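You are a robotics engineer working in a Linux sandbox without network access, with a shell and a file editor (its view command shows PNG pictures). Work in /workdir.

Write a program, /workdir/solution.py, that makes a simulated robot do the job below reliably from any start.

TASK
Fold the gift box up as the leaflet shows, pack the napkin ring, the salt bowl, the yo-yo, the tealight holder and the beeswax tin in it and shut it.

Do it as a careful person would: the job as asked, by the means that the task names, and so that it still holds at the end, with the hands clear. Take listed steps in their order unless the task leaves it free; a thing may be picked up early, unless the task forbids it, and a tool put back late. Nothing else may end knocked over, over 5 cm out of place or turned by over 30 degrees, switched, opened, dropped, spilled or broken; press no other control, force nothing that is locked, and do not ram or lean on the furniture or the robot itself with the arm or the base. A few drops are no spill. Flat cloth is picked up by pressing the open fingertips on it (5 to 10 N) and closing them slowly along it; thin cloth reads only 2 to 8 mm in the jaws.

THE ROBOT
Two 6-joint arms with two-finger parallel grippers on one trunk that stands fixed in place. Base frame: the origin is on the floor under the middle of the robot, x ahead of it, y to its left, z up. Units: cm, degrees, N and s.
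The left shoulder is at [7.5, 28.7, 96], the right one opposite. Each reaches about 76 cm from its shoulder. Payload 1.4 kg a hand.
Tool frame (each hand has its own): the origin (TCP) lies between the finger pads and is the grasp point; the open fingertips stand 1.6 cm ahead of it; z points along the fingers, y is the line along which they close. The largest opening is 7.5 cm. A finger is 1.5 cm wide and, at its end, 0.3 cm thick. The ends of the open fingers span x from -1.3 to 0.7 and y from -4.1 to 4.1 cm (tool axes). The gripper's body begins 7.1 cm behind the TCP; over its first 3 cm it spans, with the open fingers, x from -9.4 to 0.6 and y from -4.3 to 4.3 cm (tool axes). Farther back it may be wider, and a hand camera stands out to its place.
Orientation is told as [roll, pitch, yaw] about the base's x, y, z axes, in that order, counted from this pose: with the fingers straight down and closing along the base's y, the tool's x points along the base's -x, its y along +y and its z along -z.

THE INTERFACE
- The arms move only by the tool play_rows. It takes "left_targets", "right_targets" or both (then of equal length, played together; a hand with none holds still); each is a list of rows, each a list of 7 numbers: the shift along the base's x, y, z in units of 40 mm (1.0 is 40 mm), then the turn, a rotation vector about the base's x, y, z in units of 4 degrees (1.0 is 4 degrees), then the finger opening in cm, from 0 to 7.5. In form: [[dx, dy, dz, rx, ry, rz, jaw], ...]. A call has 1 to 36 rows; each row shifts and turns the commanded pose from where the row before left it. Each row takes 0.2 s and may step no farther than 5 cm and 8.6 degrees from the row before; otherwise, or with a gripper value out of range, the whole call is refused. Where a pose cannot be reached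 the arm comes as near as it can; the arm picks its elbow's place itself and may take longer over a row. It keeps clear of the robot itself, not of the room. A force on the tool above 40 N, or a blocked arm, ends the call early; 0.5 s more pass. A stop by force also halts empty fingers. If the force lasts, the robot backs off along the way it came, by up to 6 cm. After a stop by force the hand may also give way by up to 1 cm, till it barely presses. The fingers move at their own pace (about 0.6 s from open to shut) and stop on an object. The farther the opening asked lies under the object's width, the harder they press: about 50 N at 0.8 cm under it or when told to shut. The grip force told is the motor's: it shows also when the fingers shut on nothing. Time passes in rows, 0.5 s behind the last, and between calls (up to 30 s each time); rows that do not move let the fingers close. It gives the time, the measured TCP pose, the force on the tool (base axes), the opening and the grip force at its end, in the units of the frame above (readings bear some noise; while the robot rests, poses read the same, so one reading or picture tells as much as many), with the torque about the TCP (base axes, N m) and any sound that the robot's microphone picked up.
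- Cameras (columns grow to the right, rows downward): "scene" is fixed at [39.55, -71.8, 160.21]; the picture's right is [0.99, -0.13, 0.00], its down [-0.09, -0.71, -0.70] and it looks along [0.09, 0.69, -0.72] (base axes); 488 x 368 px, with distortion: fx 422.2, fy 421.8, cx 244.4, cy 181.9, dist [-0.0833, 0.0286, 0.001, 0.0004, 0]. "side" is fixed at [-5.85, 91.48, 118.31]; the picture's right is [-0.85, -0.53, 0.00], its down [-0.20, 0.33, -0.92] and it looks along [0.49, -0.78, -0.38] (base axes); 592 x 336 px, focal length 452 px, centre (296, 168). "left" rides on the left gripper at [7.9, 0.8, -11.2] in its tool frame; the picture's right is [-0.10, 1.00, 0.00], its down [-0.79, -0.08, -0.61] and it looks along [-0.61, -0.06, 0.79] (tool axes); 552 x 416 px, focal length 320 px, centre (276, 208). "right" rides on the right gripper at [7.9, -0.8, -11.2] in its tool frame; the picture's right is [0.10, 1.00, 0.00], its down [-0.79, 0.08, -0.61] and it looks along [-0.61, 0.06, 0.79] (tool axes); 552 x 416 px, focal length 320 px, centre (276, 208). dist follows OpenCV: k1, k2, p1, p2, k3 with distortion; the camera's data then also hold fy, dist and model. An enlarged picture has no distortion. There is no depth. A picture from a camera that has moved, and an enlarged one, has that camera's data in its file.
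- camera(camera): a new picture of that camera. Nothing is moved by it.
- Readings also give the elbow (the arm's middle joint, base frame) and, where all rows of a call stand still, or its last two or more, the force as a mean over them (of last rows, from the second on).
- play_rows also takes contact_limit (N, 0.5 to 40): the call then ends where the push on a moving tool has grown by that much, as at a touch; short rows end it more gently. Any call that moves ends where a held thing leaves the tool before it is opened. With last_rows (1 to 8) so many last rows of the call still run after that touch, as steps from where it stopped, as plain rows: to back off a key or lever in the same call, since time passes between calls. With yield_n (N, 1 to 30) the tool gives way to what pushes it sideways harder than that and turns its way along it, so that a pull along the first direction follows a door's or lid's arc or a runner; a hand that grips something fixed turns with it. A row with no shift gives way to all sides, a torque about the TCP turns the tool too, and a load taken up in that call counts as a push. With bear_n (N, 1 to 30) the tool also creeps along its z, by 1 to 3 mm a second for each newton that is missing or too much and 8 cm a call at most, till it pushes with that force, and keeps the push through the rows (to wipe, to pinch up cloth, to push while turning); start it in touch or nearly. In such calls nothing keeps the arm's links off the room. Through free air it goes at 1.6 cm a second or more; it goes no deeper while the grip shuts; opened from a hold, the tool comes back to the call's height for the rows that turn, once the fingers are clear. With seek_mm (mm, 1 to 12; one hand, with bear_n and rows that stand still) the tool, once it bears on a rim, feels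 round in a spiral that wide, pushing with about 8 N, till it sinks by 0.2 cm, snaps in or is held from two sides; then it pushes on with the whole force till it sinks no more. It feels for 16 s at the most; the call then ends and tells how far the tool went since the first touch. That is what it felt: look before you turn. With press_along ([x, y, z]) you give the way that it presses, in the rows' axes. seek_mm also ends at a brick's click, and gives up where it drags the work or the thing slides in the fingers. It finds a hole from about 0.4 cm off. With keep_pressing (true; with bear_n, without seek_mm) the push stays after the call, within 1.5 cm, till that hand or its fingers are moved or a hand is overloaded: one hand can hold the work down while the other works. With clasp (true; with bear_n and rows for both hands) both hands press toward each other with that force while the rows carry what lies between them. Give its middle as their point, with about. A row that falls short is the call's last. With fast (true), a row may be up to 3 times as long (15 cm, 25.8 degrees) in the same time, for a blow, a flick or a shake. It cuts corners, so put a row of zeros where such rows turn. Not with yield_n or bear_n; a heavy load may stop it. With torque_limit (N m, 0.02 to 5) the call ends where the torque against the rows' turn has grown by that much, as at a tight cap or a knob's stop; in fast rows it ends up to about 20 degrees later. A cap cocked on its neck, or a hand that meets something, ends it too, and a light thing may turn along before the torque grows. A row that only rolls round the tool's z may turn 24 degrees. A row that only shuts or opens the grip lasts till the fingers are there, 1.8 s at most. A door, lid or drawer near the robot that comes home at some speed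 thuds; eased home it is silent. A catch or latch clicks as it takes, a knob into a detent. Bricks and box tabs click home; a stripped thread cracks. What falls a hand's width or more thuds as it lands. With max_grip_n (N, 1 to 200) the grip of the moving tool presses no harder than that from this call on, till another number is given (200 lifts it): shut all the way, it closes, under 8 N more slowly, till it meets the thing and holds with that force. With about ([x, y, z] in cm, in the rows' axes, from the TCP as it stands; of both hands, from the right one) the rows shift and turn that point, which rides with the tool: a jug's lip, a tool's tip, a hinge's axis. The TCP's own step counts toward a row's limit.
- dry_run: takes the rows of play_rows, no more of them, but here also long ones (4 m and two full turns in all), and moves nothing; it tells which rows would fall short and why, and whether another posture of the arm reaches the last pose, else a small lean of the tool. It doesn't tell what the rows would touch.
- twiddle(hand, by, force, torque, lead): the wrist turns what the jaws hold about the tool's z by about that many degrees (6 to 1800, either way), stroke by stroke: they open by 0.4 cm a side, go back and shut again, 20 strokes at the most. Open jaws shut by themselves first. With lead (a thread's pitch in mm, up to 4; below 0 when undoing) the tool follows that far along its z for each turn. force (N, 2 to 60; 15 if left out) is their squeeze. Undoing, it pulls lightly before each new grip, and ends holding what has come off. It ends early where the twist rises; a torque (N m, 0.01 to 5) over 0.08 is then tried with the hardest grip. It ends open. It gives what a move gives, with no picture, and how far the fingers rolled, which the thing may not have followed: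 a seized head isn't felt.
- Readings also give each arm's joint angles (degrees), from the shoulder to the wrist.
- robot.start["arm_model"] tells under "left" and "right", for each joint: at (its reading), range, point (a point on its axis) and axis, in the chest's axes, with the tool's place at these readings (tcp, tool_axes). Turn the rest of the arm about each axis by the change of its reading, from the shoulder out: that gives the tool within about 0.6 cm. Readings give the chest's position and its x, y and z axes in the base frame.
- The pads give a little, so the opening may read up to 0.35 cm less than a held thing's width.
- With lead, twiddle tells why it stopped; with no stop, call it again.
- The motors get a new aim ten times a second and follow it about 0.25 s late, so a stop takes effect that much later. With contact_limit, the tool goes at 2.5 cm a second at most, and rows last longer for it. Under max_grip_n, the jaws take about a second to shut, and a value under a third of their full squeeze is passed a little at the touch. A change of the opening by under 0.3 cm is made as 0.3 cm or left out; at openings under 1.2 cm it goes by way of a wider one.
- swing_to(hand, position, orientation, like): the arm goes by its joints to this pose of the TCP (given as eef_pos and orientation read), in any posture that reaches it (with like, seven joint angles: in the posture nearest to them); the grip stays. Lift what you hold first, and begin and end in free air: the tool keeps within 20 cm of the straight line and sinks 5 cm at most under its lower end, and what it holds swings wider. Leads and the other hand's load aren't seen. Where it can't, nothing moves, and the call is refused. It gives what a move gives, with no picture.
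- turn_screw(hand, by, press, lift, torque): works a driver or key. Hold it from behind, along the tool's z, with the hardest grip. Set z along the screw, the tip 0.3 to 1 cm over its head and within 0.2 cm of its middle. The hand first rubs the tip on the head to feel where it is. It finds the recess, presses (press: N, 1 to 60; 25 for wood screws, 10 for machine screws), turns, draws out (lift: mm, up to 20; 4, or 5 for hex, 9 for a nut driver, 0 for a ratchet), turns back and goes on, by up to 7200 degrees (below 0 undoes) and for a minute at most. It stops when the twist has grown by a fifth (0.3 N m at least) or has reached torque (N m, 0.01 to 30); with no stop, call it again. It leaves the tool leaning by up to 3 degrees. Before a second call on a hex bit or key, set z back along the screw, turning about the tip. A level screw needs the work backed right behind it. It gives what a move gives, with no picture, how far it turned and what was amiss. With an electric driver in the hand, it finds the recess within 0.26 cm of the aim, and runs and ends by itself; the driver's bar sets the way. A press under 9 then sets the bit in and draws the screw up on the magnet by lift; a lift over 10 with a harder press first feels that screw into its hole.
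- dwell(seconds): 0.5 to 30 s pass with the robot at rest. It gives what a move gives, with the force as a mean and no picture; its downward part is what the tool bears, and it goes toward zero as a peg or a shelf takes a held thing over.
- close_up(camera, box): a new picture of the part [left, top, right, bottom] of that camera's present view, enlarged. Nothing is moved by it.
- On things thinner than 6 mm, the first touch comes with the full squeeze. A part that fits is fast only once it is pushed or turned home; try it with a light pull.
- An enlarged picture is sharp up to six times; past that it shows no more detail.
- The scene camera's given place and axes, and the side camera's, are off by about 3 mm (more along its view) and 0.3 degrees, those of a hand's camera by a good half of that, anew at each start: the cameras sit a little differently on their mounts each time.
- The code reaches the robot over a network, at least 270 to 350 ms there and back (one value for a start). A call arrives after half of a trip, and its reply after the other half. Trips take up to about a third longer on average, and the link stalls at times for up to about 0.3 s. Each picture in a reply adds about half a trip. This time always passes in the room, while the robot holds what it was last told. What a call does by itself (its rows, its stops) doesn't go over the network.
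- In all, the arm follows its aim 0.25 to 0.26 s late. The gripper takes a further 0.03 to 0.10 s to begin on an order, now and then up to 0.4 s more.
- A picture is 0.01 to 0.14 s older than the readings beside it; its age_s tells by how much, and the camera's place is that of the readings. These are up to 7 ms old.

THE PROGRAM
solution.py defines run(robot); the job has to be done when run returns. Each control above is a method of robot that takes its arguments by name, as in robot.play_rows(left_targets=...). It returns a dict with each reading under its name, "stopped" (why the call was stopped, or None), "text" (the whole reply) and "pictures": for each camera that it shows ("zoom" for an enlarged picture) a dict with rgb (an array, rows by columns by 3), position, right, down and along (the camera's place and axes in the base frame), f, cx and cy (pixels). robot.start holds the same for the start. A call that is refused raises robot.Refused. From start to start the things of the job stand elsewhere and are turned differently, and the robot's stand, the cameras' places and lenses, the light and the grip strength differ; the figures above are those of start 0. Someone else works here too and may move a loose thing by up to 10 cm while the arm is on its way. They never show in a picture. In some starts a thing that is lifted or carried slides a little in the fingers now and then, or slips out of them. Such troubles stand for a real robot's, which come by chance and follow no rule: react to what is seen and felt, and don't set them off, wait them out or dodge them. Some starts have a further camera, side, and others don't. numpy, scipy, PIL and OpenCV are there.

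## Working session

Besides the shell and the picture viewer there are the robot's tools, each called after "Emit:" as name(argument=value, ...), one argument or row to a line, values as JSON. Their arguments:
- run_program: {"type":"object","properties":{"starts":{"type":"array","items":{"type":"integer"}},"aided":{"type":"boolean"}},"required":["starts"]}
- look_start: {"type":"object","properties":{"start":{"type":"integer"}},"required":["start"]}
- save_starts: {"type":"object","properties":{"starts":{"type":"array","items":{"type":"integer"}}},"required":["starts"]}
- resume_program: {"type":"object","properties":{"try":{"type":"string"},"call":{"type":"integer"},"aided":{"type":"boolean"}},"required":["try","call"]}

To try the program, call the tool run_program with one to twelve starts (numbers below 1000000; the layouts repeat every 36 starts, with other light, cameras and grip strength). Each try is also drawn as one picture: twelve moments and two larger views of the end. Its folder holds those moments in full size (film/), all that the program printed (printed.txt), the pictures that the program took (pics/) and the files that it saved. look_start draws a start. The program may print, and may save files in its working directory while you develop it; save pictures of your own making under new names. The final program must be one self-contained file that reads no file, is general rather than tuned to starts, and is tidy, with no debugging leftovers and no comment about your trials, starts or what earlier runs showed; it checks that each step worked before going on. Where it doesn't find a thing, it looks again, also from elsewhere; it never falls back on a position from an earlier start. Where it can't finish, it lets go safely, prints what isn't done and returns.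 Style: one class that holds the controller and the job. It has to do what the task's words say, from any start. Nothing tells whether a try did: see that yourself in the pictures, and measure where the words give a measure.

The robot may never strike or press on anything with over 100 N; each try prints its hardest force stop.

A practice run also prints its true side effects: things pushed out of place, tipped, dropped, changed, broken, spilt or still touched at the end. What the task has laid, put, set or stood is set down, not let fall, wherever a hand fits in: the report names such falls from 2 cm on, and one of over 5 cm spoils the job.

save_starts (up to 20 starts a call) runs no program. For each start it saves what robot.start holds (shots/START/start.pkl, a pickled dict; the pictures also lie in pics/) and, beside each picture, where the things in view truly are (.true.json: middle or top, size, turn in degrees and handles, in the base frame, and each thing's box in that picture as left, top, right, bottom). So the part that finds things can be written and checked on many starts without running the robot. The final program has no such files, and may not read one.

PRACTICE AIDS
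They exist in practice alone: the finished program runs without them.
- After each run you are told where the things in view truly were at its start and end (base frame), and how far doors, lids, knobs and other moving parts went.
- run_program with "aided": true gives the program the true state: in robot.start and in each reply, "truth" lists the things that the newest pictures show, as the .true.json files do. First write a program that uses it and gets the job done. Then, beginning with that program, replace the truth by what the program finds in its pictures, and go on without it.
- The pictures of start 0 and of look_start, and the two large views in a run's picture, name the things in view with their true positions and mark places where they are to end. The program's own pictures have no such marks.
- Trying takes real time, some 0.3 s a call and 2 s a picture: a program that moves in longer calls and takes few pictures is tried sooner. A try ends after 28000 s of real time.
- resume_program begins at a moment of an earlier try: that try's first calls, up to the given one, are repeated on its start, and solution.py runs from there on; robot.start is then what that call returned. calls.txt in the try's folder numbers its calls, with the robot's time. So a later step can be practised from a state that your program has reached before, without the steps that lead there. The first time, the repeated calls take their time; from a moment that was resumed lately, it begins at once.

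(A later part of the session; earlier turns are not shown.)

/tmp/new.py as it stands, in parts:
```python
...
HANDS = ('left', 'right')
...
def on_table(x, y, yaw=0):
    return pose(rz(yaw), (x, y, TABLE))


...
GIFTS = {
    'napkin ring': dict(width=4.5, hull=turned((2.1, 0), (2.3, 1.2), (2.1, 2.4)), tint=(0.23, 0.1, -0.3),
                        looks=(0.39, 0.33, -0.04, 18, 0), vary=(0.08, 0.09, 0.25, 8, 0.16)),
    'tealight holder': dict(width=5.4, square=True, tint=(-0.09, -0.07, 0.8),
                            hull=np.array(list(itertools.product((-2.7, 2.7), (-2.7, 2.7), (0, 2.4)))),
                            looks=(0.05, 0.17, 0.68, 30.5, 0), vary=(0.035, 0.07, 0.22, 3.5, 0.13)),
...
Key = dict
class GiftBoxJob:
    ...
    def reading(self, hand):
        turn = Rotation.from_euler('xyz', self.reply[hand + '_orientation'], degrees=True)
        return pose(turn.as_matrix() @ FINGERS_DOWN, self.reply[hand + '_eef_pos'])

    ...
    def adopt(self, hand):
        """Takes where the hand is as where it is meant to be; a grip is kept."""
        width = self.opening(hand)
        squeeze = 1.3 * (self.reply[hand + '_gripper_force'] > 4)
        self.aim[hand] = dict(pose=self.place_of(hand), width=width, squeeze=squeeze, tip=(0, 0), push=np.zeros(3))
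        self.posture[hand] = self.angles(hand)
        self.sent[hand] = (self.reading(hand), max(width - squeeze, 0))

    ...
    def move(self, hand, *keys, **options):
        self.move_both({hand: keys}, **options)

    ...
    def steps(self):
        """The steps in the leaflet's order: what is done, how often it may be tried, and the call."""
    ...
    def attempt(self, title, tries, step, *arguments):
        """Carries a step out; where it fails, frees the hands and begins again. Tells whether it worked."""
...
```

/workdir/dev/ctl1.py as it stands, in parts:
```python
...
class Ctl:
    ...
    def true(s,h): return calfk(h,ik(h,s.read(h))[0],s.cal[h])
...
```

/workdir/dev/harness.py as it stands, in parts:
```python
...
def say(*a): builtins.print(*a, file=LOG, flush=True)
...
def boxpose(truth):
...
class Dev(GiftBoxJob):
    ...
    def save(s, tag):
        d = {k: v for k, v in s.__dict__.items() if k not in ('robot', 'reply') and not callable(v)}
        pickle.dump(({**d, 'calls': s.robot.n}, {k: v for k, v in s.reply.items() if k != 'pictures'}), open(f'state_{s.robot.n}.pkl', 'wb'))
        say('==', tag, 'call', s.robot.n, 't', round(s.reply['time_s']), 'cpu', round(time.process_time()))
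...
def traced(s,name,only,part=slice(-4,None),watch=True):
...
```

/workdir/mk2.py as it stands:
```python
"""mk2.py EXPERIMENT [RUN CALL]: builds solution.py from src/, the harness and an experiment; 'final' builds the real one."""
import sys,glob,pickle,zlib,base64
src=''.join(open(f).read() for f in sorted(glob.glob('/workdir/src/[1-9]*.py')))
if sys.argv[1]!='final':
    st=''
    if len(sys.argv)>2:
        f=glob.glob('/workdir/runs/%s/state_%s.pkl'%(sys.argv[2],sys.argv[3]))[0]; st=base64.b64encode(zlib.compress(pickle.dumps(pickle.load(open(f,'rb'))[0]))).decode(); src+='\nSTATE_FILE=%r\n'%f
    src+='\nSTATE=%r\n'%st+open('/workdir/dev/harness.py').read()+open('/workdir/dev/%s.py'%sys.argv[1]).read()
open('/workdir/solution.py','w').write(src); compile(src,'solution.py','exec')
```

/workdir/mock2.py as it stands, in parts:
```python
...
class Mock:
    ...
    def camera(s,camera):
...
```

```bash
cd /workdir && cat src/5_gifts.py src/8_job.py src/9_run.py; cat dev/harness.py dev/g2.py; ls runs/127_start4038 | head -60
```

```text
    # ----------------------------------------------------------------------- handling the gifts

    def room(self, hand, poses, width, points):
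        """How much room the arm has at each of these tool poses; below 0 it doesn't fit."""
        q, margin = joints(hand, poses)
        room = np.minimum(margin, self.motor_angles(hand, poses)[1] - 1) / 5
        fits = np.flatnonzero(room > 0)
        for part in np.array_split(fits, len(fits) // 100 + 1) if len(fits) else []:
            body, table, things, _ = self.clearance(hand, q[part], width, points).T
            room[part] = np.min([room[part], body - 1, 10 * table - 2, 3 * things], 0)
        return np.minimum(room, 2.5)

    def plan_grasp(self, hand, name, spots):
        """The best way to take a gift to one of the spots: tool axes, grip height, skew and spot; or None.

        A square gift may be taken a little askew: the jaws turn it as they close.
        """
        place, gift = self.gifts.pop(name), GIFTS[name]
        points = self.obstacles()
        self.gifts[name] = place
        sides = (range(0, 360, 90), (0, -14, 14)) if 'square' in gift else (range(0, 360, 15), [0])
        azimuth, skew, dip, lean = np.array(list(itertools.product(*sides, range(40, 116, 5), (0, -12, 12)))).T
        R, height = pointing(azimuth, dip, 180) @ rx(lean), 0.6 + abs(lean) / 20
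        grips, places = pose(R, np.outer(height, (0, 0, 1)) - TIP * R[:, :, 2]), place @ pose(rz(skew))
        room = np.minimum(self.room(hand, places @ grips, 7.5, points),
                          self.room(hand, places @ pose(R, (0, 0, 4) - (5 + TIP) * R[:, :, 2]), 7.5, points))
        cost = abs(dip - 78) / 40 + abs(lean) / 10 + abs(skew) / 7
        best, choice = -np.inf, None
        for i in sorted(np.flatnonzero(room > 0), key=lambda i: cost[i] - room[i])[:150]:
            if room[i] - cost[i] <= best:
                break
            there = np.minimum(self.room(hand, spots @ grips[i], gift['width'] + 0.6, points), room[i])
            wrist = abs(joints(hand, spots @ grips[i])[0] - joints(hand, places[i] @ grips[i])[0])[:, 5]
            merit = np.where((there > 0) & (wrist < 120), there - cost[i] - wrist / 300, -np.inf)
            for j in np.argsort(-merit)[:3]:
                if merit[j] > best:
                    path = np.r_[self.carry_path(hand, places[i], spots[j]), [spots[j] @ pose(p=(0, 0, 7))]]
                    if self.room(hand, path @ grips[i], gift['width'], points).min() > 0:
                        best, choice = merit[j], (R[i], height[i], skew[i], spots[j])
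        return choice

    def check_gift(self, view, name):
        """Tells from a close view whether the gift still stands where it was taken to be."""
        was = self.gifts[name]
        near = [xy for xy, looks in spot_things(view, self.known_pixels(view))
                if norm(xy - was[:2, 3]) < 3.5 and unlikeness(looks, name) < 4.5]
        if near:
            self.gifts[name] = self.locate(view, name, near[0])
        elif name not in self.packed():
            self.find_gifts()
        moved = inv(was) @ self.gifts[name]
        turn = (yaw_of(moved) + 45) % 90 - 45 if 'square' in GIFTS[name] else 0
        self.gifts[name] = was @ pose(rz(turn), moved[:3, 3])
        return norm(moved[:3, 3]) < 1.2 and abs(turn) < 10

    def topple(self, hand, name):
        """Pushes a gift over if it has come to rest on its edge; tells whether it had."""
        view = self.view_of(hand, apply(self.gifts[name], turned((5, 0))), distance=26)
        ignored = self.known_pixels(view, set(self.gifts) - {name})
        (_, flat), (place, standing) = (fit_gift(view, ignored, name, self.gifts[name][:2, 3], on_edge)
                                        for on_edge in (False, True))
        if standing <= 1.08 * max(flat, 0):
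            self.dropped.discard(name)
            return False
        self.frame = place
        self.move(hand, Key(width=0, squeeze=0))
        way = max(([Key(R=pointing(azimuth, dip, 180), at=(0, g * y, z), speed=0.8)
                    for y, z in ((-4, 8), (-4, 3.8), (2, 3.8), (2, 8))]
                   for g, azimuth, dip in itertools.product((1, -1), range(0, 360, 45), (90, 70, 50))),
                  key=lambda keys: min(self.ease(hand, keys), 2.5))
        self.travel(hand, way[0])
        self.move(hand, *way)
        self.gifts[name] = place @ pose(p=(0, -way[0]['at'][1], 0))
        return True

    def lies_below(self, hand, name):
        """Tells from a last look between the open jaws whether the gift is there to be taken."""
        xy = self.gifts[name][:2, 3]
        off = self.locate(self.shot(hand), name, xy)[:2, 3] - xy
        return norm(off) < 2 and abs(off @ self.aim[hand]['pose'][:2, 1]) < 0.9

    def holds(self, hand, name):
        return abs(self.opening(hand) + 0.1 - GIFTS[name]['width']) < 0.55

    def transfer(self, hand, name, R, height, skew, spot):
        """Takes a gift to the spot; tells whether it did."""
        width = GIFTS[name]['width']

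        def get_ready():
            self.park(OTHER[hand])
            self.frame = self.gifts[name] @ pose(rz(skew))
            self.move(hand, Key(width=7.5, squeeze=0, tip=(0, 0)))
            return self.frame

        above = Key(R=R, at=(0, 0, 4) - 5 * R[:, 2])
        for looked_twice in (False, True):
            place = get_ready()
            if R[2, 2] < -sin(58):
                self.travel(hand, above)
                view = self.shot(hand)
            else:
                view = self.view_of(hand, apply(place, turned((5, 0))), distance=26)
            if not self.check_gift(view, name) or name in self.dropped and self.topple(hand, name):
                return False
            place = get_ready()
            self.travel(hand, above)
            self.move(hand, Key(R=R, at=(0, 0, 3.8)))
            if looked_twice or self.lies_below(hand, name):
                break
            self.move(hand, above)
        self.move(hand, Key(at=(0, 0, height), speed=0.6))
        self.carrier = hand
        self.move(hand, Key(width=width, squeeze=1.3, rows=3), hold=3, max_grip_n=25)
        if self.holds(hand, name):
            path = inv(place) @ self.carry_path(hand, place, spot) @ pose(R, (0, 0, height))
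            self.move(hand, Key(by=(0, 0, 2), speed=1), *[Key(R=M[:3, :3], at=M[:3, 3]) for M in path])
        if self.holds(hand, name):
            self.frame = spot
            self.move(hand, Key(at=(0, 0, height + 1.2), speed=1), Key(at=(0, 0, height), speed=0.3))
        arrived, self.carrier = self.holds(hand, name), None
        self.move(hand, Key(width=max(width, self.opening(hand)) + 0.7, squeeze=0, rows=3),
                  Key(rows=2), Key(by=(0, 0, 3), speed=1), Key(by=(0, 0, 4)))
        if arrived:
            self.gifts[name] = spot
        else:
            self.dropped.add(name)
        return arrived

    def carry_path(self, hand, here, there):
        """Poses that swing a gift round the shoulder between two places, over the gifts and the walls."""
        (x0, y0, z0), (x1, y1, z1) = here[:3, 3] - SHOULDER[hand], there[:3, 3] - SHOULDER[hand]
        sweep = atan2(y1, x1) - atan2(y0, x0)
        twist = sweep + (yaw_of(there @ inv(here)) - sweep + 180) % 360 - 180
        t = np.linspace(0, 1, int(max(np.hypot(x1 - x0, y1 - y0) / 1.7, abs(twist) / 5.5)) + 2)
        out = np.linspace((np.hypot(x0, y0), 0, z0 + 5.5), (np.hypot(x1, y1), 0, z1 + 5.5), len(t))
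        at = apply(pose(rz(atan2(y0, x0) + t * sweep), SHOULDER[hand]), out)
        if self.folds:
            at[:, 2] += np.interp(abs(apply(inv(self.box), at)[:, :2]).max(1), (15, 19), (3.6, 0))
        return pose(rz(t * twist) @ here[:3, :3], at)

    def parking(self, needed, movers):
        """Spots on the bare table, clear of the needed points, that leave room for all these gifts.

        The roomiest come first.
        """
        cells = GRID.reshape(-1, 2)
        spare = np.min([2 * (CELL * ndimage.distance_transform_edt(self.bare).ravel() - 4.2),
                        cKDTree(self.backdrop[:, :2]).query(cells)[0] - 7, needed.query(cells)[0] - 5.5,
                        (15.5 - abs(norm(cells - SHOULDER['right'][:2]) - 41.5)) / 2, -cells[:, 1],
                        *[norm(cells - self.gifts[name][:2, 3]) - 8.3 for name in set(self.gifts) - set(movers)]], 0)
        corners = (48, -12) + np.r_[[(0, 0)], turned((99, 0))[:, :2]]
        for slack, corner in itertools.product(np.arange(0, 2, 0.3), corners):
            free, spots = cells[spare > -slack], []
            while len(free):
                spots.append(free[np.argmin(norm((free - corner) * (0.6, 1)))])
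                free = free[norm(free - spots[-1]) > 8.3 - slack]
            if len(spots) >= len(movers):
                yield from spots

    def make_room(self):
        """Sets aside the gifts that lie where the box is to pass, or too far off to pack.

        What only the left hand can reach, it sets down within reach of the right one.
        """
        needed = {'right': cKDTree(self.workspace()[:, :2]), 'left': cKDTree(box_points(self.box, self.folds)[:, :2])}

        def in_the_way(name):
            xy = self.gifts[name][:2, 3]
            return needed['right'].query(xy)[0] < 4.5 or not 24 < norm(xy - SHOULDER['right'][:2]) < 59

        def choices():
            movers = [name for name in self.gifts if in_the_way(name) and ('right', name) not in moved]
            for hand, name in itertools.product(HANDS[::-1], movers):
                others = np.array([place[:2, 3] for other, place in self.gifts.items() if other != name])
                spots = self.parking(needed[hand], movers if hand == 'right' else [name])
                spots = (xy for xy in spots if norm(others - xy).min() > 6.4)
                for x, y in itertools.islice(spots, 0 if (hand, name) in moved else 6):
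                    choice = self.plan_grasp(hand, name, on_table(x, y, np.arange(0, 360, 15)))
                    if choice:
                        yield hand, name, *choice

        moved = set()
        for _ in range(14):
            choice = next(choices(), None)
            if not choice:
                return
            if self.transfer(*choice):
                moved.add(choice[:2])

    # ----------------------------------------------------------------------------------- the job

    def steps(self):
        """The steps in the leaflet's order: what is done, how often it may be tried, and the call."""
        yield 'finding the blank', 3, self.calibrate
        yield 'finding the gifts', 3, self.survey
        yield 'making room', 4, self.make_room
        yield 'raising the sides', 5, self.raise_sides
        for g, flank in FLANK.items():
            yield f'creasing the {flank} side', 3, self.crease_side, g
        for (g, flank), (e, end) in itertools.product(reversed(FLANK.items()), END.items()):
            yield f'folding the {flank} {end} ear', 3, self.fold_ear, g, e
        yield 'folding the front wall', 6, self.fold_front
        yield 'folding the back wall', 3, self.fold_back
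        for g, flank in FLANK.items():
            yield f'folding the {flank} wing', 3, self.fold_wing, g
        yield 'folding the flap', 3, self.fold_flap
        yield 'creasing the lid', 3, self.crease_lid
        yield 'packing the gifts', 4, self.pack
        yield 'shutting the lid', 4, self.shut

    def attempt(self, title, tries, step, *arguments):
        """Carries a step out; where it fails, frees the hands and begins again. Tells whether it worked."""
        for _ in range(tries):
            try:
                step(*arguments)
                return True
            except (RuntimeError, self.robot.Refused) as trouble:
                print(f'Trouble in {title}: {trouble}')
                self.free_hands()
                if self.folds and not self.tray_held:
                    with contextlib.suppress(RuntimeError, self.robot.Refused):
                        self.park('right')
                        self.look('left')
        return False

    def work(self):
        undone = list(itertools.dropwhile(lambda step: self.attempt(*step), self.steps()))
        if undone:
            print('Not done: ' + ', '.join(step[0] for step in undone))
        else:
            print('The box is folded, packed and shut.')


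def run(robot):
    GiftBoxJob(robot).work()

import pickle, time, traceback, base64, zlib
np.set_printoptions(precision=2, suppress=True, linewidth=250)
LOG = open('log.txt', 'w')
import builtins
def say(*a): builtins.print(*a, file=LOG, flush=True)
import sys
print = lambda *a: say('PRINT', *a, [f.name for f in traceback.extract_tb(sys.exc_info()[2]) if f.name not in ('g','mb','move','move_both','attempt','play')][-4:], [f.line[:60] for f in traceback.extract_tb(sys.exc_info()[2]) if 'self.move(' in f.line or 'self.travel(' in f.line][:1])
TRUE = {'left front ear':'LFE','right front ear':'RFE','left back ear':'LBE','right back ear':'RBE','left side':'LS','right side':'RS','front wall':'FW','wall top':'WT','inner wall':'IW','back wall':'BW','lid':'LID','left lid wing':'LW','right lid wing':'RW','lid flap':'FL'}
MINE = {**TRUE, 'front':'FW','top':'WT','inner':'IW','back':'BW','left wing':'LW','right wing':'RW','flap':'FL'}
def boxpose(truth):
    d = {t['name']: t for t in truth}; c = np.array(d['gift box']['centre'])
    ref = {'left side':(-9.15,0),'right side':(9.15,0),'front wall':(0,-9.65),'back wall':(0,9.65)}
    A = [(0,0)]; B = [c[:2]]
    for k, v in ref.items():
        if 'gift box '+k in d: A.append(v); B.append(d['gift box '+k]['pivot'][:2])
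    A = np.array(A)@[1,1j]; B = np.array(B)@[1,1j]
    y = np.angle(np.sum((B-B.mean())*np.conj(A-A.mean()))) if len(A) > 2 else np.radians(d['gift box']['yaw']); o = B.mean()-A.mean()*np.exp(1j*y)
    return on_table(o.real, o.imag, np.degrees(y))
class Spy:
    def __init__(s, robot): s.r = robot; s.start = robot.start; s.Refused = robot.Refused; s.n = 0; s.true = {}; s.ang = {}; s.last = robot.start; s.note()
    def note(s):
        s.fresh = set()
        for t in s.last.get('truth') or []:
            s.true[t['name']] = t
            if 'now' in t and t['name'][9:] in TRUE: s.ang[TRUE[t['name'][9:]]] = t['now']; s.fresh.add(TRUE[t['name'][9:]])
    def __getattr__(s, a):
        def call(**k):
            s.n += 1; r = s.last = getattr(s.r, a)(**k); s.note()
            if a == 'swing_to': say('   > resync', k['hand'])
            for l in r.get('text', '').splitlines():
                if not l.startswith(('left_','right_','time_s','chest','truth','left joints','right joints','stops so far','taken')) and 'of its own' not in l: say('   >', s.n, l[:130])
            return r
        return call
class Dev(GiftBoxJob):
    def __init__(s, robot):
        super().__init__(Spy(robot))
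        if STATE:
            d = pickle.loads(zlib.decompress(base64.b64decode(STATE))); s.robot.n = d.pop('calls'); s.edge = 26.0; s.end = -36.0; d.pop('packed', 0); s.__dict__.update(d)
    def save(s, tag):
        d = {k: v for k, v in s.__dict__.items() if k not in ('robot', 'reply') and not callable(v)}
        pickle.dump(({**d, 'calls': s.robot.n}, {k: v for k, v in s.reply.items() if k != 'pictures'}), open(f'state_{s.robot.n}.pkl', 'wb'))
        say('==', tag, 'call', s.robot.n, 't', round(s.reply['time_s']), 'cpu', round(time.process_time()))
    def make_view(s, camera, picture):
        v = super().make_view(camera, picture)
        pickle.dump({**{k: x for k, x in v.items() if k not in ('rgb', 'card')}, 'raw': cv2.imencode('.png', picture['rgb'])[1], 'clear': np.packbits(v['clear'] > 0), 'box': s.box, 'folds': dict(s.folds), 'gifts': dict(s.gifts), 'truth': s.robot.last.get('truth')}, open(f'view_{s.robot.n:03d}.pkl', 'wb'))
        return v
    def solve_errors(s, *a):
        s.mis = super().solve_errors(*a); return s.mis
    def measure(s, view, box, free):
        s.cam = view['camera'][0]; return super().measure(view, box, free)
    def view_of(s, *a, **k):
        SHARE[0] = ''; return super().view_of(*a, **k)
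    def believe(s, fit, enough):
        ok = super().believe(fit, enough); free = fit.folds
        say(' look', s.robot.n, s.cam, SHARE[0][:-1][-40:], '(%.1f,%.1f,%.0f)' % (*s.box[:2, 3], yaw_of(s.box)), s.boxerr(), ' '.join('%s=%.0f/%.0f' % (MINE[n], s.folds.get(n, 0), s.robot.ang.get(MINE[n], np.nan)) for n in free))
        return ok
    def boxerr(s):
        try: e = offset(inv(boxpose(s.robot.last['truth']))@s.box); return 'err%.1f,%.1f,%.1f' % (e[0], e[1], e[5])
        except Exception: return ''
    def gifterr(s):
        return ' '.join('%s:%.1f,%.1f' % (n[:4], *(p[:2, 3]-s.robot.true[n]['centre'][:2])) + (',%.0f' % ((yaw_of(p)-s.robot.true[n]['yaw']+45) % 90-45) if n[0] == 't' else '') for n, p in s.gifts.items() if n in s.robot.true)
    def state(s, tag='', *hs, only=None):
        out = []; Fi = inv(s.frame)
        for h in hs:
            M = s.place_of(h); k = s.aim[h]
            out.append(f"{h[0]}{apply(Fi@M, s.tip_point(k['tip'], s.opening(h))).round(1)} dR{(Fi[:3,:3]@to_vector(M[:3,:3]@k['pose'][:3,:3].T)).round().astype(int)} w{s.opening(h)} g{s.reply[h+'_gripper_force']:.0f} F{(Fi[:3,:3]@s.reply[h+'_contact_force']).round().astype(int)}")
        say(tag, s.boxerr(), ' '.join('%s=%.0f' % (k, a) for k, a in sorted(s.robot.ang.items()) if abs(a) > 1.5 and k in s.robot.fresh and (not only or k in only)), *out)
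def traced(s,name,only,part=slice(-4,None),watch=True):
    f=getattr(s,name)
    def g(*a,**k):
        m=s.move_both; tr=[]
        def mb(paths,**o):
            m(paths,**o); h=list(paths)[0]; tr.append('/'.join('%.0f'%s.robot.ang[n] if n in s.robot.fresh else '?' for n in only(*a))+'w%.1f'%s.opening(h)+'F%.0f'%norm(np.array(s.reply[h+'_contact_force'])))
        if watch: s.move_both=mb
        try: return f(*a,**k)
        finally:
            s.__dict__.pop('move_both',None); say(name,*[x for x in a if np.size(x)==1],*k.values(),' '.join(tr[part]))
    g.__name__=name
    setattr(s,name,g)
SHARE = ['']
_fit_box = fit_box
def fit_box(*a, **k):
    r = _fit_box(*a, **k); SHARE[0] += '%.2f%s ' % (r.share, ''.join('!' + MINE.get(n, n) for n in r.amiss)); return r
def run(robot):
    try: experiment(robot)
    except Exception as e: say('Error', repr(e)[:150], [(f.name, f.lineno) for f in traceback.extract_tb(e.__traceback__)][2:][-7:])
def zoom(s,tag,at=(0,-8,4),r=14):
    for cam in ('scene',):
        p=s.robot.start['pictures'].get(cam) or s.robot.camera(camera=cam)['pictures'][cam]
        M=pose(axes(p['along'],p['down']),p['position']); c=apply(inv(M)@s.box,at); u,v=c[:2]/c[2]*p['f']+(p['cx'],p['cy']); k=r*p['f']/c[2]
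        z=s.robot.close_up(camera=cam,box=[int(u-k),int(v-k*.7),int(u+k),int(v+k*.7)])['pictures']['zoom']; cv2.imwrite(f'z_{tag}.png',z['rgb'][...,::-1])
    for cam in HANDS: cv2.imwrite(f'z_{tag}_{cam}.png',s.robot.camera(camera=cam)['pictures'][cam]['rgb'][...,::-1])
def fine(s,only,pics=()):
    m=s.move_both; n=[0]
    def mb(paths,**o):
        h=list(paths)[0]; keys=paths[h]
        for i in range(len(keys)):
            m({h:keys[i:i+1]},**{k:v for k,v in o.items() if k!='hold' or i==len(keys)-1}); n[0]+=1
            s.state(' k%d'%n[0],h,only=only)
            if n[0] in pics: zoom(s,'%02d'%n[0])
    s.move_both=mb
_inside = GiftBoxJob.find_inside
def find_inside(s, names):
    _inside(s, names); say(' packed', s.robot.n, all(n in s.gifts for n in names), *['%s(%.1f,%.1f)' % (n[:4], *s.in_box(n)) for n in s.packed()])
Dev.find_inside = find_inside
_fit_gift = fit_gift
def fit_gift(view, ignored, name, near, *a):
    r = _fit_gift(view, ignored, name, near, *a); LAST[0] = r[0][:2, 3] - near
    if a: say(' edge?', name[:4], a, r[0][:2, 3], round(yaw_of(r[0])), round(r[1]))
    return r
LAST = [0]
_below = GiftBoxJob.lies_below
def lies_below(s, hand, name):
    ok = _below(s, hand, name); R = s.aim[hand]['pose']
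    say(' below', s.robot.n, name[:4], ok, 'dip%.0f' % np.degrees(np.arcsin(-R[2, 2])), 'off%.1f lat%.1f' % (norm(LAST[0]), LAST[0] @ R[:2, 1])); return ok
Dev.lies_below = lies_below
_send = GiftBoxJob.send
def send(s, targets, **l):
    t = _send(s, targets, **l)
    st = [f.name for f in traceback.extract_stack() if f.name not in ('g','mb','move','move_both','attempt','play','send','run','experiment')][-3:]
    F = ' '.join(h[0] + str((s.frame[:3,:3].T @ s.reply[h + '_contact_force']).round().astype(int)) + 'p' + str((s.frame[:3,:3].T @ s.aim[h]['push']).round().astype(int)) for h in targets)
    if t: say('STOP', s.robot.n, st, str(t)[:60], F)
    elif max(norm(np.array(s.reply[h + '_contact_force'])) for h in targets) > 24: say('HIGH', s.robot.n, st, F)
    return t
Dev.send = send
def experiment(robot):
    s=Dev(robot); done=getattr(s,'stepno',None) or {2:3,3:4,4:6,5:10,6:11,7:12,8:14,9:15,10:16,11:17}.get(getattr(s,'done',0),0)
    side=lambda g,*a:['LS' if g<0 else 'RS']; fw=lambda *a:['FW','WT','IW']
    traced(s,'stroke',side,slice(-1,None)); traced(s,'crease_side',side,slice(-5,-3)); traced(s,'slide_box',lambda *a:['LS','RS'],slice(1,2)); traced(s,'draw_nearer',lambda:[],slice(0))
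    traced(s,'fold_ear',lambda g,e:['LR'[g>0]+'FB'[e>0]+'E','LR'[g>0]+'S'],slice(5,7)); traced(s,'raise_front',fw,slice(-3,None)); traced(s,'roll_front',fw); traced(s,'sink_tabs',fw); traced(s,'fold_back',lambda:['BW'],slice(-4,-1))
    traced(s,'fold_wing',lambda g:['LR'[g>0]+'W'],slice(-5,-2)); traced(s,'fold_flap',lambda:['FL'],slice(-4,-2)); traced(s,'crease_lid',lambda:['BW','LID'],slice(-4,-2)); traced(s,'shut',lambda:['BW','LID','FL'],slice(-6,None))
    traced(s,'transfer',lambda *a:[],slice(-4,-1))
    for s.stepno,st in list(enumerate(s.steps(),1))[done:]:
        if not s.attempt(*st): say('GAVE UP',st[0]); return
        if s.stepno==1: say('cal',len(s.mis),s.mis.max().round(1),s.boxerr(),'edge',s.edge)
        if s.stepno in (2,17): say('gifts',s.gifterr(),'depth',s.depth())
        s.save(st[0])
    say('DONE',' '.join('%s=%.0f'%x for x in s.robot.ang.items()))
calls.txt
film
film.png
log.txt
pics
printed.txt
solution.py
state_122.pkl
state_151.pkl
state_260.pkl
state_280.pkl
state_292.pkl
state_305.pkl
state_319.pkl
state_332.pkl
state_345.pkl
state_377.pkl
state_397.pkl
state_429.pkl
state_469.pkl
state_484.pkl
state_493.pkl
state_631.pkl
state_654.pkl
state_80.pkl
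view_002.pkl
view_004.pkl
view_006.pkl
view_008.pkl
view_013.pkl
view_016.pkl
view_019.pkl
view_022.pkl
view_025.pkl
view_029.pkl
view_032.pkl
view_035.pkl
view_038.pkl
view_041.pkl
view_044.pkl
view_050.pkl
view_053.pkl
view_056.pkl
view_059.pkl
view_062.pkl
view_065.pkl
view_068.pkl
view_071.pkl
view_074.pkl
view_077.pkl
view_080.pkl
view_084.pkl
view_087.pkl
view_090.pkl
view_093.pkl
view_096.pkl
view_099.pkl
view_102.pkl
view_105.pkl
view_108.pkl
```

```bash
cd /workdir && cat src/7_lid.py; ls dev | tail -30; cat dev/g4.py; cat runs/127_start4038/log.txt | grep -E '^==' 
```

```text
    # ---------------------------------------------------------------------------- folding the lid

    def panel(self, name, **folds):
        return panel_poses({**self.folds, **folds})[INDEX[name]]

    def bring_tray(self, *goal):
        """Takes the tray by its front wall to a station, and keeps hold of it."""
        self.park('left')
        if not self.tray_held:
            self.box = on_table(*self.box[:2, 3], yaw_of(self.box))
            self.look('right')
            if self.ease('right', [self.front_key(0.35, 8, 0, 0)]) < -0.5:
                self.slide_box(self.bench(-1))
                self.park('left')
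            self.above_front()
            self.grip_front(0.8)
            self.tray_held = True
        now = (*apply(self.box, (0, -9.8, 0))[:2], yaw_of(self.box), atan2(*self.box[2, 1:3]))
        self.frame = np.eye(4)
        self.move('right', Key(push=(0, 0, -1)), *[self.tray_key(station(*at)) for at in np.linspace(now, goal, 9)[1:]],
                  Key(push=(0, 0, -6)))
        self.frame = self.box = station(*goal)

    @staticmethod
    def tray_key(box):
        return Key(R=box[:3, :3] @ astride(), at=apply(box, (0, -9.3, 0.8)), speed=1, turn=3)

    def best_station(self, keys, *ranges):
        """The station, out of these ranges, at which the left arm has most room for the keys."""
        def merit(place):
            self.frame = self.box = station(*place)
            return min(self.ease('left', keys), self.ease('right', [self.tray_key(np.eye(4))]), 3) - place[3] / 60

        box = self.box
        best = max(itertools.product(*ranges), key=merit)
        self.frame = self.box = box
        return best

    def look_at_lid(self, name, toward):
        self.move('left', Key(width=5, squeeze=0, tip=(0, 0)))
        self.look('left', {'back': (15, 50), name: (0, 110)}, ('lid', 'left wing', 'right wing', 'flap'), toward, 30)
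        return self.folds[name]

    def bend_keys(self, name, R, at, out, top):
        """Keys that lead the jaws onto a panel's faces, round its crease, and back and off."""
        def key(angle, shift=0, **more):
            M = self.panel(name, **{name: angle})
            return Key(R=M[:3, :3] @ R, at=apply(M, np.add(at, shift)), **more)

        now = self.folds.get(name, 0)
        return ([key(now, out, width=5, squeeze=0, tip=(0, 0)), key(now), Key(width=0, rows=4)],
                [*map(key, np.linspace(now, top, 28))],
                [*map(key, np.linspace(top, 0.6 * top, 11)), Key(width=2.5, rows=2), key(0.6 * top, out)])

    def bend(self, name, onto, around, off):
        self.travel('left', onto[0])
        self.move('left', *onto[1:], hold=3, max_grip_n=40)
        self.check_grip('left', name)
        self.move('left', *around, hold=28)
        self.move('left', *off)

    def pinch_keys(self, g, gap):
        """Keys that lead the jaws round the lid's edge and a standing wing, shut them, and lead them off."""
        lid = self.panel('lid')
        R = axes((-g * sin(14 - 6 * g), -cos(14 - 6 * g), 0), (0, 0, -g))

        def key(inward, y, z, roll, width, squeeze=0, **pace):
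            return Key(R=lid[:3, :3] @ ry(g * roll) @ R, at=apply(lid, (g * (8.7 - inward), y, z)),
                       tip=(0.6, g), width=width, squeeze=squeeze, **pace)

        return ([key(2.5, 38.5, -1.5, 10, 7.5), key(2.5, 29, -1.3, 10, 7.5), key(4.7, 29, -0.1, 45, 7.5)],
                [key(4.8, 29, 0, roll, width, width - gap, turn=3)
                 for roll, width in ((45, 6.6), (32, 5.1), (20, 3.6), (8, 2.2), (-3, gap + 0.1))],
                [key(4.6, 29, 0, 5, 3.5), key(4, 29, -1, 15, 7.5), key(3, 29, -1, 15, 7.5), key(3, 39, -1, 15, 7.5)])

    def pinch_wing(self, g, gap):
        """Pinches a standing wing nearly flat onto the lid; tells whether the jaws got that far."""
        onto, shut, off = self.pinch_keys(g, gap)
        self.travel('left', onto[0])
        self.move('left', *onto[1:], shut[0], Key(rows=4), *shut[1:3], max_grip_n=14)
        self.move('left', *shut[3:], hold=30, max_grip_n=28 if self.opening('left') < 4.6 else 14)
        flat = self.opening('left') < 2.1
        self.move('left', *off)
        return flat

    def fold_wing(self, g):
        """Bends a wing up, then pinches it until it stays past the square."""
        wing, pinches = f'{FLANK[g]} wing', 0

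        def bending():
            return self.bend_keys(wing, axes((0, -1, 0), (0, 0, -g)), (11.1 * g, 29.3, 0.15), (0, 5.5, 0), 143)

        keys = sum(bending(), [])[::3] + sum(self.pinch_keys(g, 1.6), [])
        self.bring_tray(*self.best_station(keys, (43, 41), (-9, -6), (36, 28, 20), range(8, 39, 6)))
        for _ in range(7):
            angle = self.look_at_lid(wing, (0, -0.8, -1))
            if pinches > 2 or pinches and 93 - 2 * pinches < angle < 106:
                return
            if angle < 72:
                self.bend(wing, *bending())
            else:
                pinches += self.pinch_wing(g, 1.4 - 0.2 * pinches)
            self.folds[wing] = 84
        raise RuntimeError(f'the {wing} springs back')

    def fold_flap(self):
        """Bends the flap well past the square."""
        def bending():
            return self.bend_keys('flap', axes((sin(40), -cos(40), 0), (0, 0, -1)), (3, 34.5, 0.15), (-2, 4.5, 0), 120)

        self.bring_tray(*self.best_station(sum(bending(), [])[::3], (41, 43), (-6, -9), (0, 6), (0, 6, 12)))
        for _ in range(3):
            if self.look_at_lid('flap', (0.6, 0, -1)) > 60:
                return
            self.bend('flap', *bending())
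            self.folds['flap'] = 70
        raise RuntimeError('the flap springs back')

    def lid_key(self, back, lid, dip, gap=0.1, tilt=0, **more):
        """The shut fingers on the lid's outside."""
        M = inv(station(0, 0, 0)) @ station(0, 0, 0, tilt) @ self.panel('lid', back=back, lid=lid)
        return Key(R=pointing(-90, dip, 80), at=apply(M, (0, 27, -gap)), tip=(0, 0), width=0, squeeze=0, **more)

    def crease_lid(self):
        """Pushes the lid up and over for a while, so that it stays high enough to get behind it."""
        tilt = max(55 - self.folds['back'], 12)
        self.bring_tray(*self.last_station(), tilt)
        self.frame = station(*self.last_station())
        self.move('left', Key(width=0, squeeze=0))
        self.travel('left', self.lid_key(self.folds['back'] - 1, 0, 25, 2.5, tilt))
        way = ((55 - tilt, 0, 25, tilt), (44, 2, 25, 11), (54, 8, 30, 0), (63, 16, 40, 0), (72, 28, 45, 0), (80, 38, 45, 0))
        self.move_both({'left': [self.lid_key(*at, tilt=tilt) for *at, tilt in way],
                        'right': [self.tray_key(inv(self.frame) @ station(*self.last_station(), at[3])) for at in way]})
        self.box = self.frame
        self.wait(10)
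        self.move('left', self.lid_key(72, 28, 45), self.lid_key(58, 22, 40), self.lid_key(40, 15, 25), Key(by=(0, 3, -1)))
        self.folds.update(back=40, lid=9)
        self.let_go('right')
        self.park('left')

    # ------------------------------------------------------------------------ packing and shutting

    def pack(self):
        """Sets the gifts on the tray's floor, and looks after each whether they all lie where they should."""
        tries = dict.fromkeys(GIFTS, 0)
        for _ in range(18):
            self.find_inside(self.packed())
            if len(self.gifts) < len(GIFTS):
                self.find_gifts()
            way = next(self.ways_to_pack(sorted(GIFTS, key=lambda name: tries[name] // 3)), None)
            if way:
                tries[way[1]] += 1
                self.transfer(*way)
            elif len(self.packed()) == len(GIFTS):
                return
            else:
                self.find_gifts()
                raise RuntimeError('a gift is out of reach')
        raise RuntimeError('the gifts keep slipping')

    def ways_to_pack(self, names):
        """Ways to take a gift that isn't in place to a free place: the middle for the ring, else a corner."""
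        for hand, name in itertools.product(HANDS[::-1], names):
            places = [(0, 0.25)] if name == 'napkin ring' else list(itertools.product((-4.6, 4.6), (4.6, -4.1)))
            if abs(places - self.in_box(name)).max(1).min() < 1.4:
                continue
            for x, y in places:
                if all(norm(self.in_box(other) - (x, y)) > 4.3 for other in set(self.packed()) - {name}):
                    turns = np.arange(0, 360, 90 if 'square' in GIFTS[name] else 15)
                    choice = self.plan_grasp(hand, name, self.box @ pose(rz(turns), (x, y, THICKNESS)))
                    if choice:
                        yield hand, name, *choice

    @staticmethod
    def tuck_key(y, z, inward=0, upward=0):
        return Key(R=pointing(85, 55, 270), at=(0, y, z), push=(0, inward, upward), tip=(0, 0), width=0,
                   squeeze=0, speed=0.5)

    def swing_lid(self):
        """Pushes the lid over until its wings have entered the tray, which the right hand backs."""
        back, lid = self.folds['back'], self.folds['lid']
        way = [(45, 12, 25), (58, 18, 35), (72, 22, 45), (85, 28, 45), (90, 40, 45), (90, 50, 45), (90, 60, 45)]
        way = [(max(b, back), max(l, lid), dip if lid < 25 else 45) for b, l, dip in way] + [(90, 70, 45)]
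        self.travel('right', self.tuck_key(-15, 5))
        self.move('right', self.tuck_key(-13, 2.5), self.tuck_key(-10.3, 2.5))
        self.move('left', Key(width=0, squeeze=0))
        self.travel('left', self.lid_key(back, lid, way[0][2], 2.5))
        self.move('left', *[self.lid_key(*at, speed=1) for at in way], hold=15)
        self.move('right', self.tuck_key(-13, 2.5), self.tuck_key(-15, 5))
        self.folds.update(back=90, lid=68)

    def leave_lid(self):
        """Takes the left hand back along the lid's arc, so that a lid that isn't home can follow it."""
        self.move('left', Key(push=(0, 0, 0)),
                  *[self.lid_key(90, lid, 45, 2) for lid in np.arange(min(self.folds['lid'], 85), 14, -10)])
        self.park('left')
        self.look_among('right', [dict(back=88, lid=92, flap=88), dict(back=88, lid=75, flap=70),
                                  *[dict(back=45, lid=lid, flap=62) for lid in (20, 38, 56)]], (0.5, 0.2, -1))

    def tuck_flap(self):
        """Presses the flap in behind the front wall with one hand while the other brings the lid down."""
        _, y, z = apply(self.panel('flap'), (0, 36.97, 0))
        self.travel('right', self.tuck_key(y - 2.5, z - 0.8))
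        way = ((70, 0, y, z - 0.9), (70, 0, -9.3, z - 1.2, 2), (70, 0, -7.6, 7, 4, 1), (74, 2, -7.5, 6, 4, 2),
               (77, 5, -7.6, 5.6, 4, 4), (80, 8, -8, 6, 3, 5), (82, 8, -8.7, 6.3, 3, 5))
        self.move_both({'left': [self.lid_key(90, at[0], 45, push=(0, 0, -at[1]), rows=4) for at in way],
                        'right': [self.tuck_key(*at[2:]) for at in way]}, hold=2)
        self.move('right', Key(push=(0, 0, 0), by=(0, -1, 0.5), rows=4), Key(by=(0, -6, 2)))
        self.move('left', self.lid_key(90, 89, 45, speed=0.3, push=(0, 0, -5)), hold=20)
        self.folds.update(back=88, lid=92, flap=88)

    def shut(self):
        """Swings the lid over, tucks the flap in and presses the lid home."""
        self.park('left')
        self.move('right', Key(width=0, squeeze=0))
        self.look('right', {'back': (25, 90), 'lid': (0, 70)}, toward=(0.5, 0, -1))
        astray = norm(offset(inv(station(*self.last_station())) @ self.box) / (3, 3, 1, 1, 1, 8)) > 1
        if astray and self.folds['back'] + self.folds['lid'] < 115:
            self.bring_tray(*self.last_station(), 0)
            self.let_go('right')
            self.look('right')
        self.swing_lid()
        self.look('right', {'lid': (20, 80)}, toward=(0.3, 0.5, -1))
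        if self.folds['lid'] > 58:
            self.tuck_flap()
        self.leave_lid()
        if self.folds['lid'] < 85:
            raise RuntimeError('the lid springs open')
f3.py
f4.py
f5.py
f6.py
f7.py
f8.py
f9.py
feat.py
g1.py
g2.py
g3.py
g4.py
harness.py
lay.py
lib2.py
lib3.py
load.py
rim.pkl
rim2.py
rim3.py
rim4.py
rim5.py
rim6.py
rimdata.py
rimeval.py
srch.py
strokes.py
sub.py
t_blank.py
vis0.py
def experiment(robot):
    s=Dev(robot); send=s.send
    def snd(targets,**l):
        h=list(targets)[0]; q0=s.angles(h); c0=s.command[h].copy()
        t=send(targets,**l)
        qs=joints(h,np.array([x[0] for x in targets[h]]))[0]
        say('send',s.robot.n,h,len(qs),'from',q0.round(),'to',qs[-1].round(),'got',np.array(s.reply[h+'_joint angles']).round(),'F',s.reply[h+'_contact_force'],t)
        if t:
            say(s.reply['text']); say(qs.round(1)); say(s.clearance(h,qs,0,s.obstacles()).round(1))
            for cam in s.robot.start['pictures']: cv2.imwrite(f'stop_{s.robot.n}_{cam}.png',s.robot.camera(camera=cam)['pictures'][cam]['rgb'][...,::-1])
        return t
    s.send=snd
    try: s.calibrate()
    except RuntimeError as e: say('failed',e)
== finding the blank call 80 t 176 cpu 8
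== finding the gifts call 122 t 271 cpu 11
== making room call 151 t 335 cpu 12
== raising the sides call 260 t 694 cpu 19
== creasing the left side call 280 t 778 cpu 21
== creasing the right side call 292 t 835 cpu 22
== folding the right front ear call 305 t 897 cpu 22
== folding the right back ear call 319 t 956 cpu 23
== folding the left front ear call 332 t 1013 cpu 24
== folding the left back ear call 345 t 1074 cpu 25
== folding the front wall call 377 t 1201 cpu 30
== folding the back wall call 397 t 1285 cpu 32
== folding the left wing call 429 t 1406 cpu 36
== folding the right wing call 469 t 1538 cpu 42
== folding the flap call 484 t 1590 cpu 44
== creasing the lid call 493 t 1630 cpu 44
== packing the gifts call 631 t 1935 cpu 56
== shutting the lid call 654 t 2015 cpu 59
```

```bash
cd /workdir && cat > dev/g5.py <<'EOF'
def experiment(robot):
    s=Dev(robot)
    s.command={h:s.reading(h) for h in HANDS}; s.unsure=set(HANDS); s.frame=np.eye(4)
    for h in HANDS: s.adopt(h)
    s.robot.camera(camera='scene'); tr=s.robot.last['truth']
    s.box=boxpose(tr)
    for t in tr:
        if t['name'] in GIFTS: s.gifts[t['name']]=on_table(*t['centre'][:2],t.get('yaw',0)); say(t['name'],t['centre'],t.get('size'))
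    s.dropped={'yo-yo'}
    s.move('right',Key(width=7.5,squeeze=0,rows=3),Key(by=(-2,0,9),speed=1))
    s.robot.camera(camera='scene'); say(s.robot.true['yo-yo'])
    traced(s,'transfer',lambda *a:[],slice(-4,-1))
    tp=s.topple
    def topple(h,n):
        r=tp(h,n); s.robot.camera(camera='scene'); say('topple',r,s.robot.true[n], s.gifts[n][:3,3]); return r
    s.topple=topple
    for st in list(s.steps())[16:]:
        if not s.attempt(*st): say('GAVE UP',st[0]); return
        s.save(st[0])
    say('DONE',' '.join('%s=%.0f'%x for x in s.robot.ang.items()))
EOF
python3 mk2.py g5 127_start4038 493 && echo ok
```

```text
ok
```

Emit:
resume_program(
  try="125_start4038",
  call=632,
  aided=true,
)

```text
start 4038: the program ran to its end; ended at 2223 s after 95 calls; force stops 0; side effects: none; picture: runs/128_start4038/film.png
truly, at the start (base frame, cm): gift box middle [45.1, 9.5, 74.1], turned 14.0 degrees; napkin ring middle [31.3, -21.4, 75.2], turned 132.0 degrees; gift box inside top [45.1, 9.6, 74.3], turned 14.0 degrees; salt bowl middle [34.6, -34.3, 75.2], turned -37.0 degrees; yo-yo middle [59.8, -21.9, 75.2], turned 135.0 degrees; tealight holder middle [41.5, -22.6, 75.2], turned 113.0 degrees; beeswax tin middle [57.2, -35.6, 75.0], turned 5.0 degrees; gift box left side middle [33.9, 6.7, 74.1], turned to 0.0 degrees (shut 90.0, open 0.0); gift box left front ear middle [36.8, -5.2, 74.1], turned to -0.0 degrees (shut 90.0, open 0.0); gift box left back ear middle [31.0, 18.4, 74.1], turned to 0.0 degrees (shut 90.0, open 0.0); gift box front wall middle [48.1, -2.3, 74.1], turned to -0.0 degrees (shut 90.0, open 0.0); gift box wall top middle [48.7, -5.0, 74.1], turned to -0.0 degrees (shut 90.0, open 0.0); gift box back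 wall middle [42.2, 21.2, 74.1], turned to -0.0 degrees (shut 90.0, open 0.0); gift box inner wall middle [49.4, -7.7, 74.1], turned to 0.0 degrees (shut 90.0, open 0.0); gift box left lid wing middle [29.0, 30.2, 74.1], turned to 0.0 degrees (shut 90.0, open 0.0); gift box right side middle [56.4, 12.3, 74.1], turned to 0.0 degrees (shut 90.0, open 0.0)
truly, at the end (base frame, cm): gift box middle [39.8, 0.0, 74.1], turned 13.0 degrees; napkin ring middle [39.9, 0.2, 75.5], turned 162.0 degrees; salt bowl middle [36.6, -4.7, 75.5], turned 6.0 degrees; yo-yo middle [43.0, 5.7, 75.5], turned -132.0 degrees; tealight holder middle [33.9, 3.3, 75.5], turned -167.0 degrees; beeswax tin middle [45.2, -3.1, 75.3], turned 44.0 degrees; gift box left lid wing middle [31.5, -1.6, 77.3], turned to 97.7 degrees (shut 90.0, open 0.0); gift box left side middle [30.9, -2.1, 76.6], turned to 90.7 degrees (shut 90.0, open 0.0); gift box lid middle [39.6, 0.7, 79.2], turned to 91.9 degrees (shut 90.0, open 0.0); gift box wall top middle [41.9, -9.1, 79.1], turned to 87.0 degrees (shut 90.0, open 0.0); gift box left back ear middle [31.4, 7.6, 76.6], turned to 89.5 degrees (shut 90.0, open 0.0); gift box lid flap middle [41.7, -8.3, 77.3], turned to 87.7 degrees (shut 90.0, open 0.0); gift box inner wall middle [41.8, -8.7, 76.7], turned to 92.2 degrees (shut 90.0, open 0.0); gift box front wall middle [42.0, -9.4, 76.6], turned to 89.4 degrees (shut 90.0, open 0.0); gift box back wall middle [37.5, 9.5, 76.6], turned to 87.4 degrees (shut 90.0, open 0.0); gift box right lid wing middle [47.9, 2.3, 77.3], turned to 96.2 degrees (shut 90.0, open 0.0)
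truly, parts that move: gift box left side turns from 90 (shut) to 0 (open) degrees: 0 at the start, 0 to 90.7 on the way, 90.7 at the end; gift box left front ear turns from 90 (shut) to 0 (open) degrees: -0 at the start, -0 to 89.6 on the way, 89.6 at the end; gift box left back ear turns from 90 (shut) to 0 (open) degrees: 0 at the start, 0 to 89.5 on the way, 89.5 at the end; gift box front wall turns from 90 (shut) to 0 (open) degrees: -0 at the start, -0 to 89.4 on the way, 89.4 at the end; gift box wall top turns from 90 (shut) to 0 (open) degrees: -0 at the start, -0 to 87 on the way, 87 at the end; gift box back wall turns from 90 (shut) to 0 (open) degrees: -0 at the start, -0 to 88.1 on the way, 87.4 at the end; gift box inner wall turns from 90 (shut) to 0 (open) degrees: 0 at the start, 0 to 92.2 on the way, 92.2 at the end; gift box left lid wing turns from 90 (shut) to 0 (open) degrees: 0 at the start, 0 to 97.8 on the way, 97.7 at the end
```

```bash
cd /workdir && cut -c1-260 runs/128_start4038/log.txt | grep -v '^   >' | head -50; cat runs/128_start4038/printed.txt
```

```text
napkin ring [40.2, 0.3, 75.5] [4.6, 4.4, 2.4]
salt bowl [37.0, -4.6, 75.5] [5.4, 5.1, 2.3]
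yo-yo [60.1, -16.2, 76.6] [5.2, 5.2, 2.4]
tealight holder [34.2, 3.2, 75.5] [5.4, 5.4, 2.4]
beeswax tin [57.2, -35.6, 75.0] [5.0, 5.0, 2.0]
{'name': 'yo-yo', 'centre': [60.1, -16.2, 76.6], 'size': [5.2, 5.2, 2.4], 'yaw': 171.0, 'tilt': 90, 'foot_top_z': [73.0, 80.2]}
 look 501 r 0.98 (40.6,0.3,16) err0.5,0.1,0.8 
 packed 501 True salt(-4.2,-3.5) napk(0.0,0.0) teal(-5.0,4.8)
transfer right yo-yo 0.6 0 w7.5F0
 look 509 r 1.00 (40.6,0.2,16) err0.5,0.1,0.7 
 packed 509 True salt(-4.0,-3.7) napk(-0.0,-0.2) teal(-5.0,4.8)
 edge? yo-y (False,) [ 60.74 -15.7 ] 0 713
 edge? yo-y (True,) [ 60.67 -15.86] -8 1469
topple True {'name': 'yo-yo', 'centre': [60.1, -16.2, 76.6], 'size': [5.2, 5.2, 2.4], 'yaw': 171.0, 'tilt': 90, 'foot_top_z': [73.0, 80.2]} [ 61.25 -11.9   74.  ]
transfer right yo-yo 0.6 0 w7.5F6 w0.0F1 w0.0F1
 look 524 r 1.00 (40.5,0.3,15)  
 packed 524 True salt(-4.0,-3.7) napk(0.2,0.0) teal(-5.0,4.8)
 edge? yo-y (False,) [ 61.17 -12.24] 0 2767
 edge? yo-y (True,) [ 61.1  -12.17] 88 1919
topple False {'name': 'yo-yo', 'centre': [60.1, -16.2, 76.6], 'size': [5.2, 5.2, 2.4], 'yaw': 171.0, 'tilt': 90, 'foot_top_z': [73.0, 80.2]} [ 61.3  -12.37  74.  ]
 below 537 yo-y True dip65 off0.3 lat0.3
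transfer right yo-yo 0.6 0 w5.1F2 w5.1F1 w5.1F1
 look 546 r 1.00 (40.6,0.1,16) err0.4,-0.0,0.9 
 packed 546 True salt(-4.0,-3.5) napk(-0.2,0.5) teal(-4.8,4.7) yo-y(4.5,4.8)
 below 555 bees True dip75 off0.0 lat0.0
transfer right beeswax tin 0.6 0 w4.9F1 w4.9F1 w4.9F1
 look 564 r 1.00 (40.5,0.2,15) err0.4,0.1,0.4 
 packed 564 True salt(-4.2,-3.8) napk(-0.2,0.5) teal(-4.8,4.8) yo-y(4.2,4.8) bees(4.5,-4.3)
== packing the gifts call 564 t 2145 cpu 7
 look 568 r 1.00 (40.6,0.1,15) err0.5,-0.0,0.1 BW=36/40 LID=12/8
 look 579 r 1.00 (40.3,0.1,15) err0.2,0.3,-0.1 LID=69/69
 look 588 r FL!RW 0.54!LID!FL!RW 0.55!LID!FL!RW 1.00 (39.9,0.3,13) err0.2,0.2,-0.0 
== shutting the lid call 588 t 2222 cpu 10
DONE WT=87 FW=89 IW=92 RS=90 FL=88 RBE=89 LS=91 LID=92 RW=96 BW=87 LBE=90 LW=98 LFE=90
```

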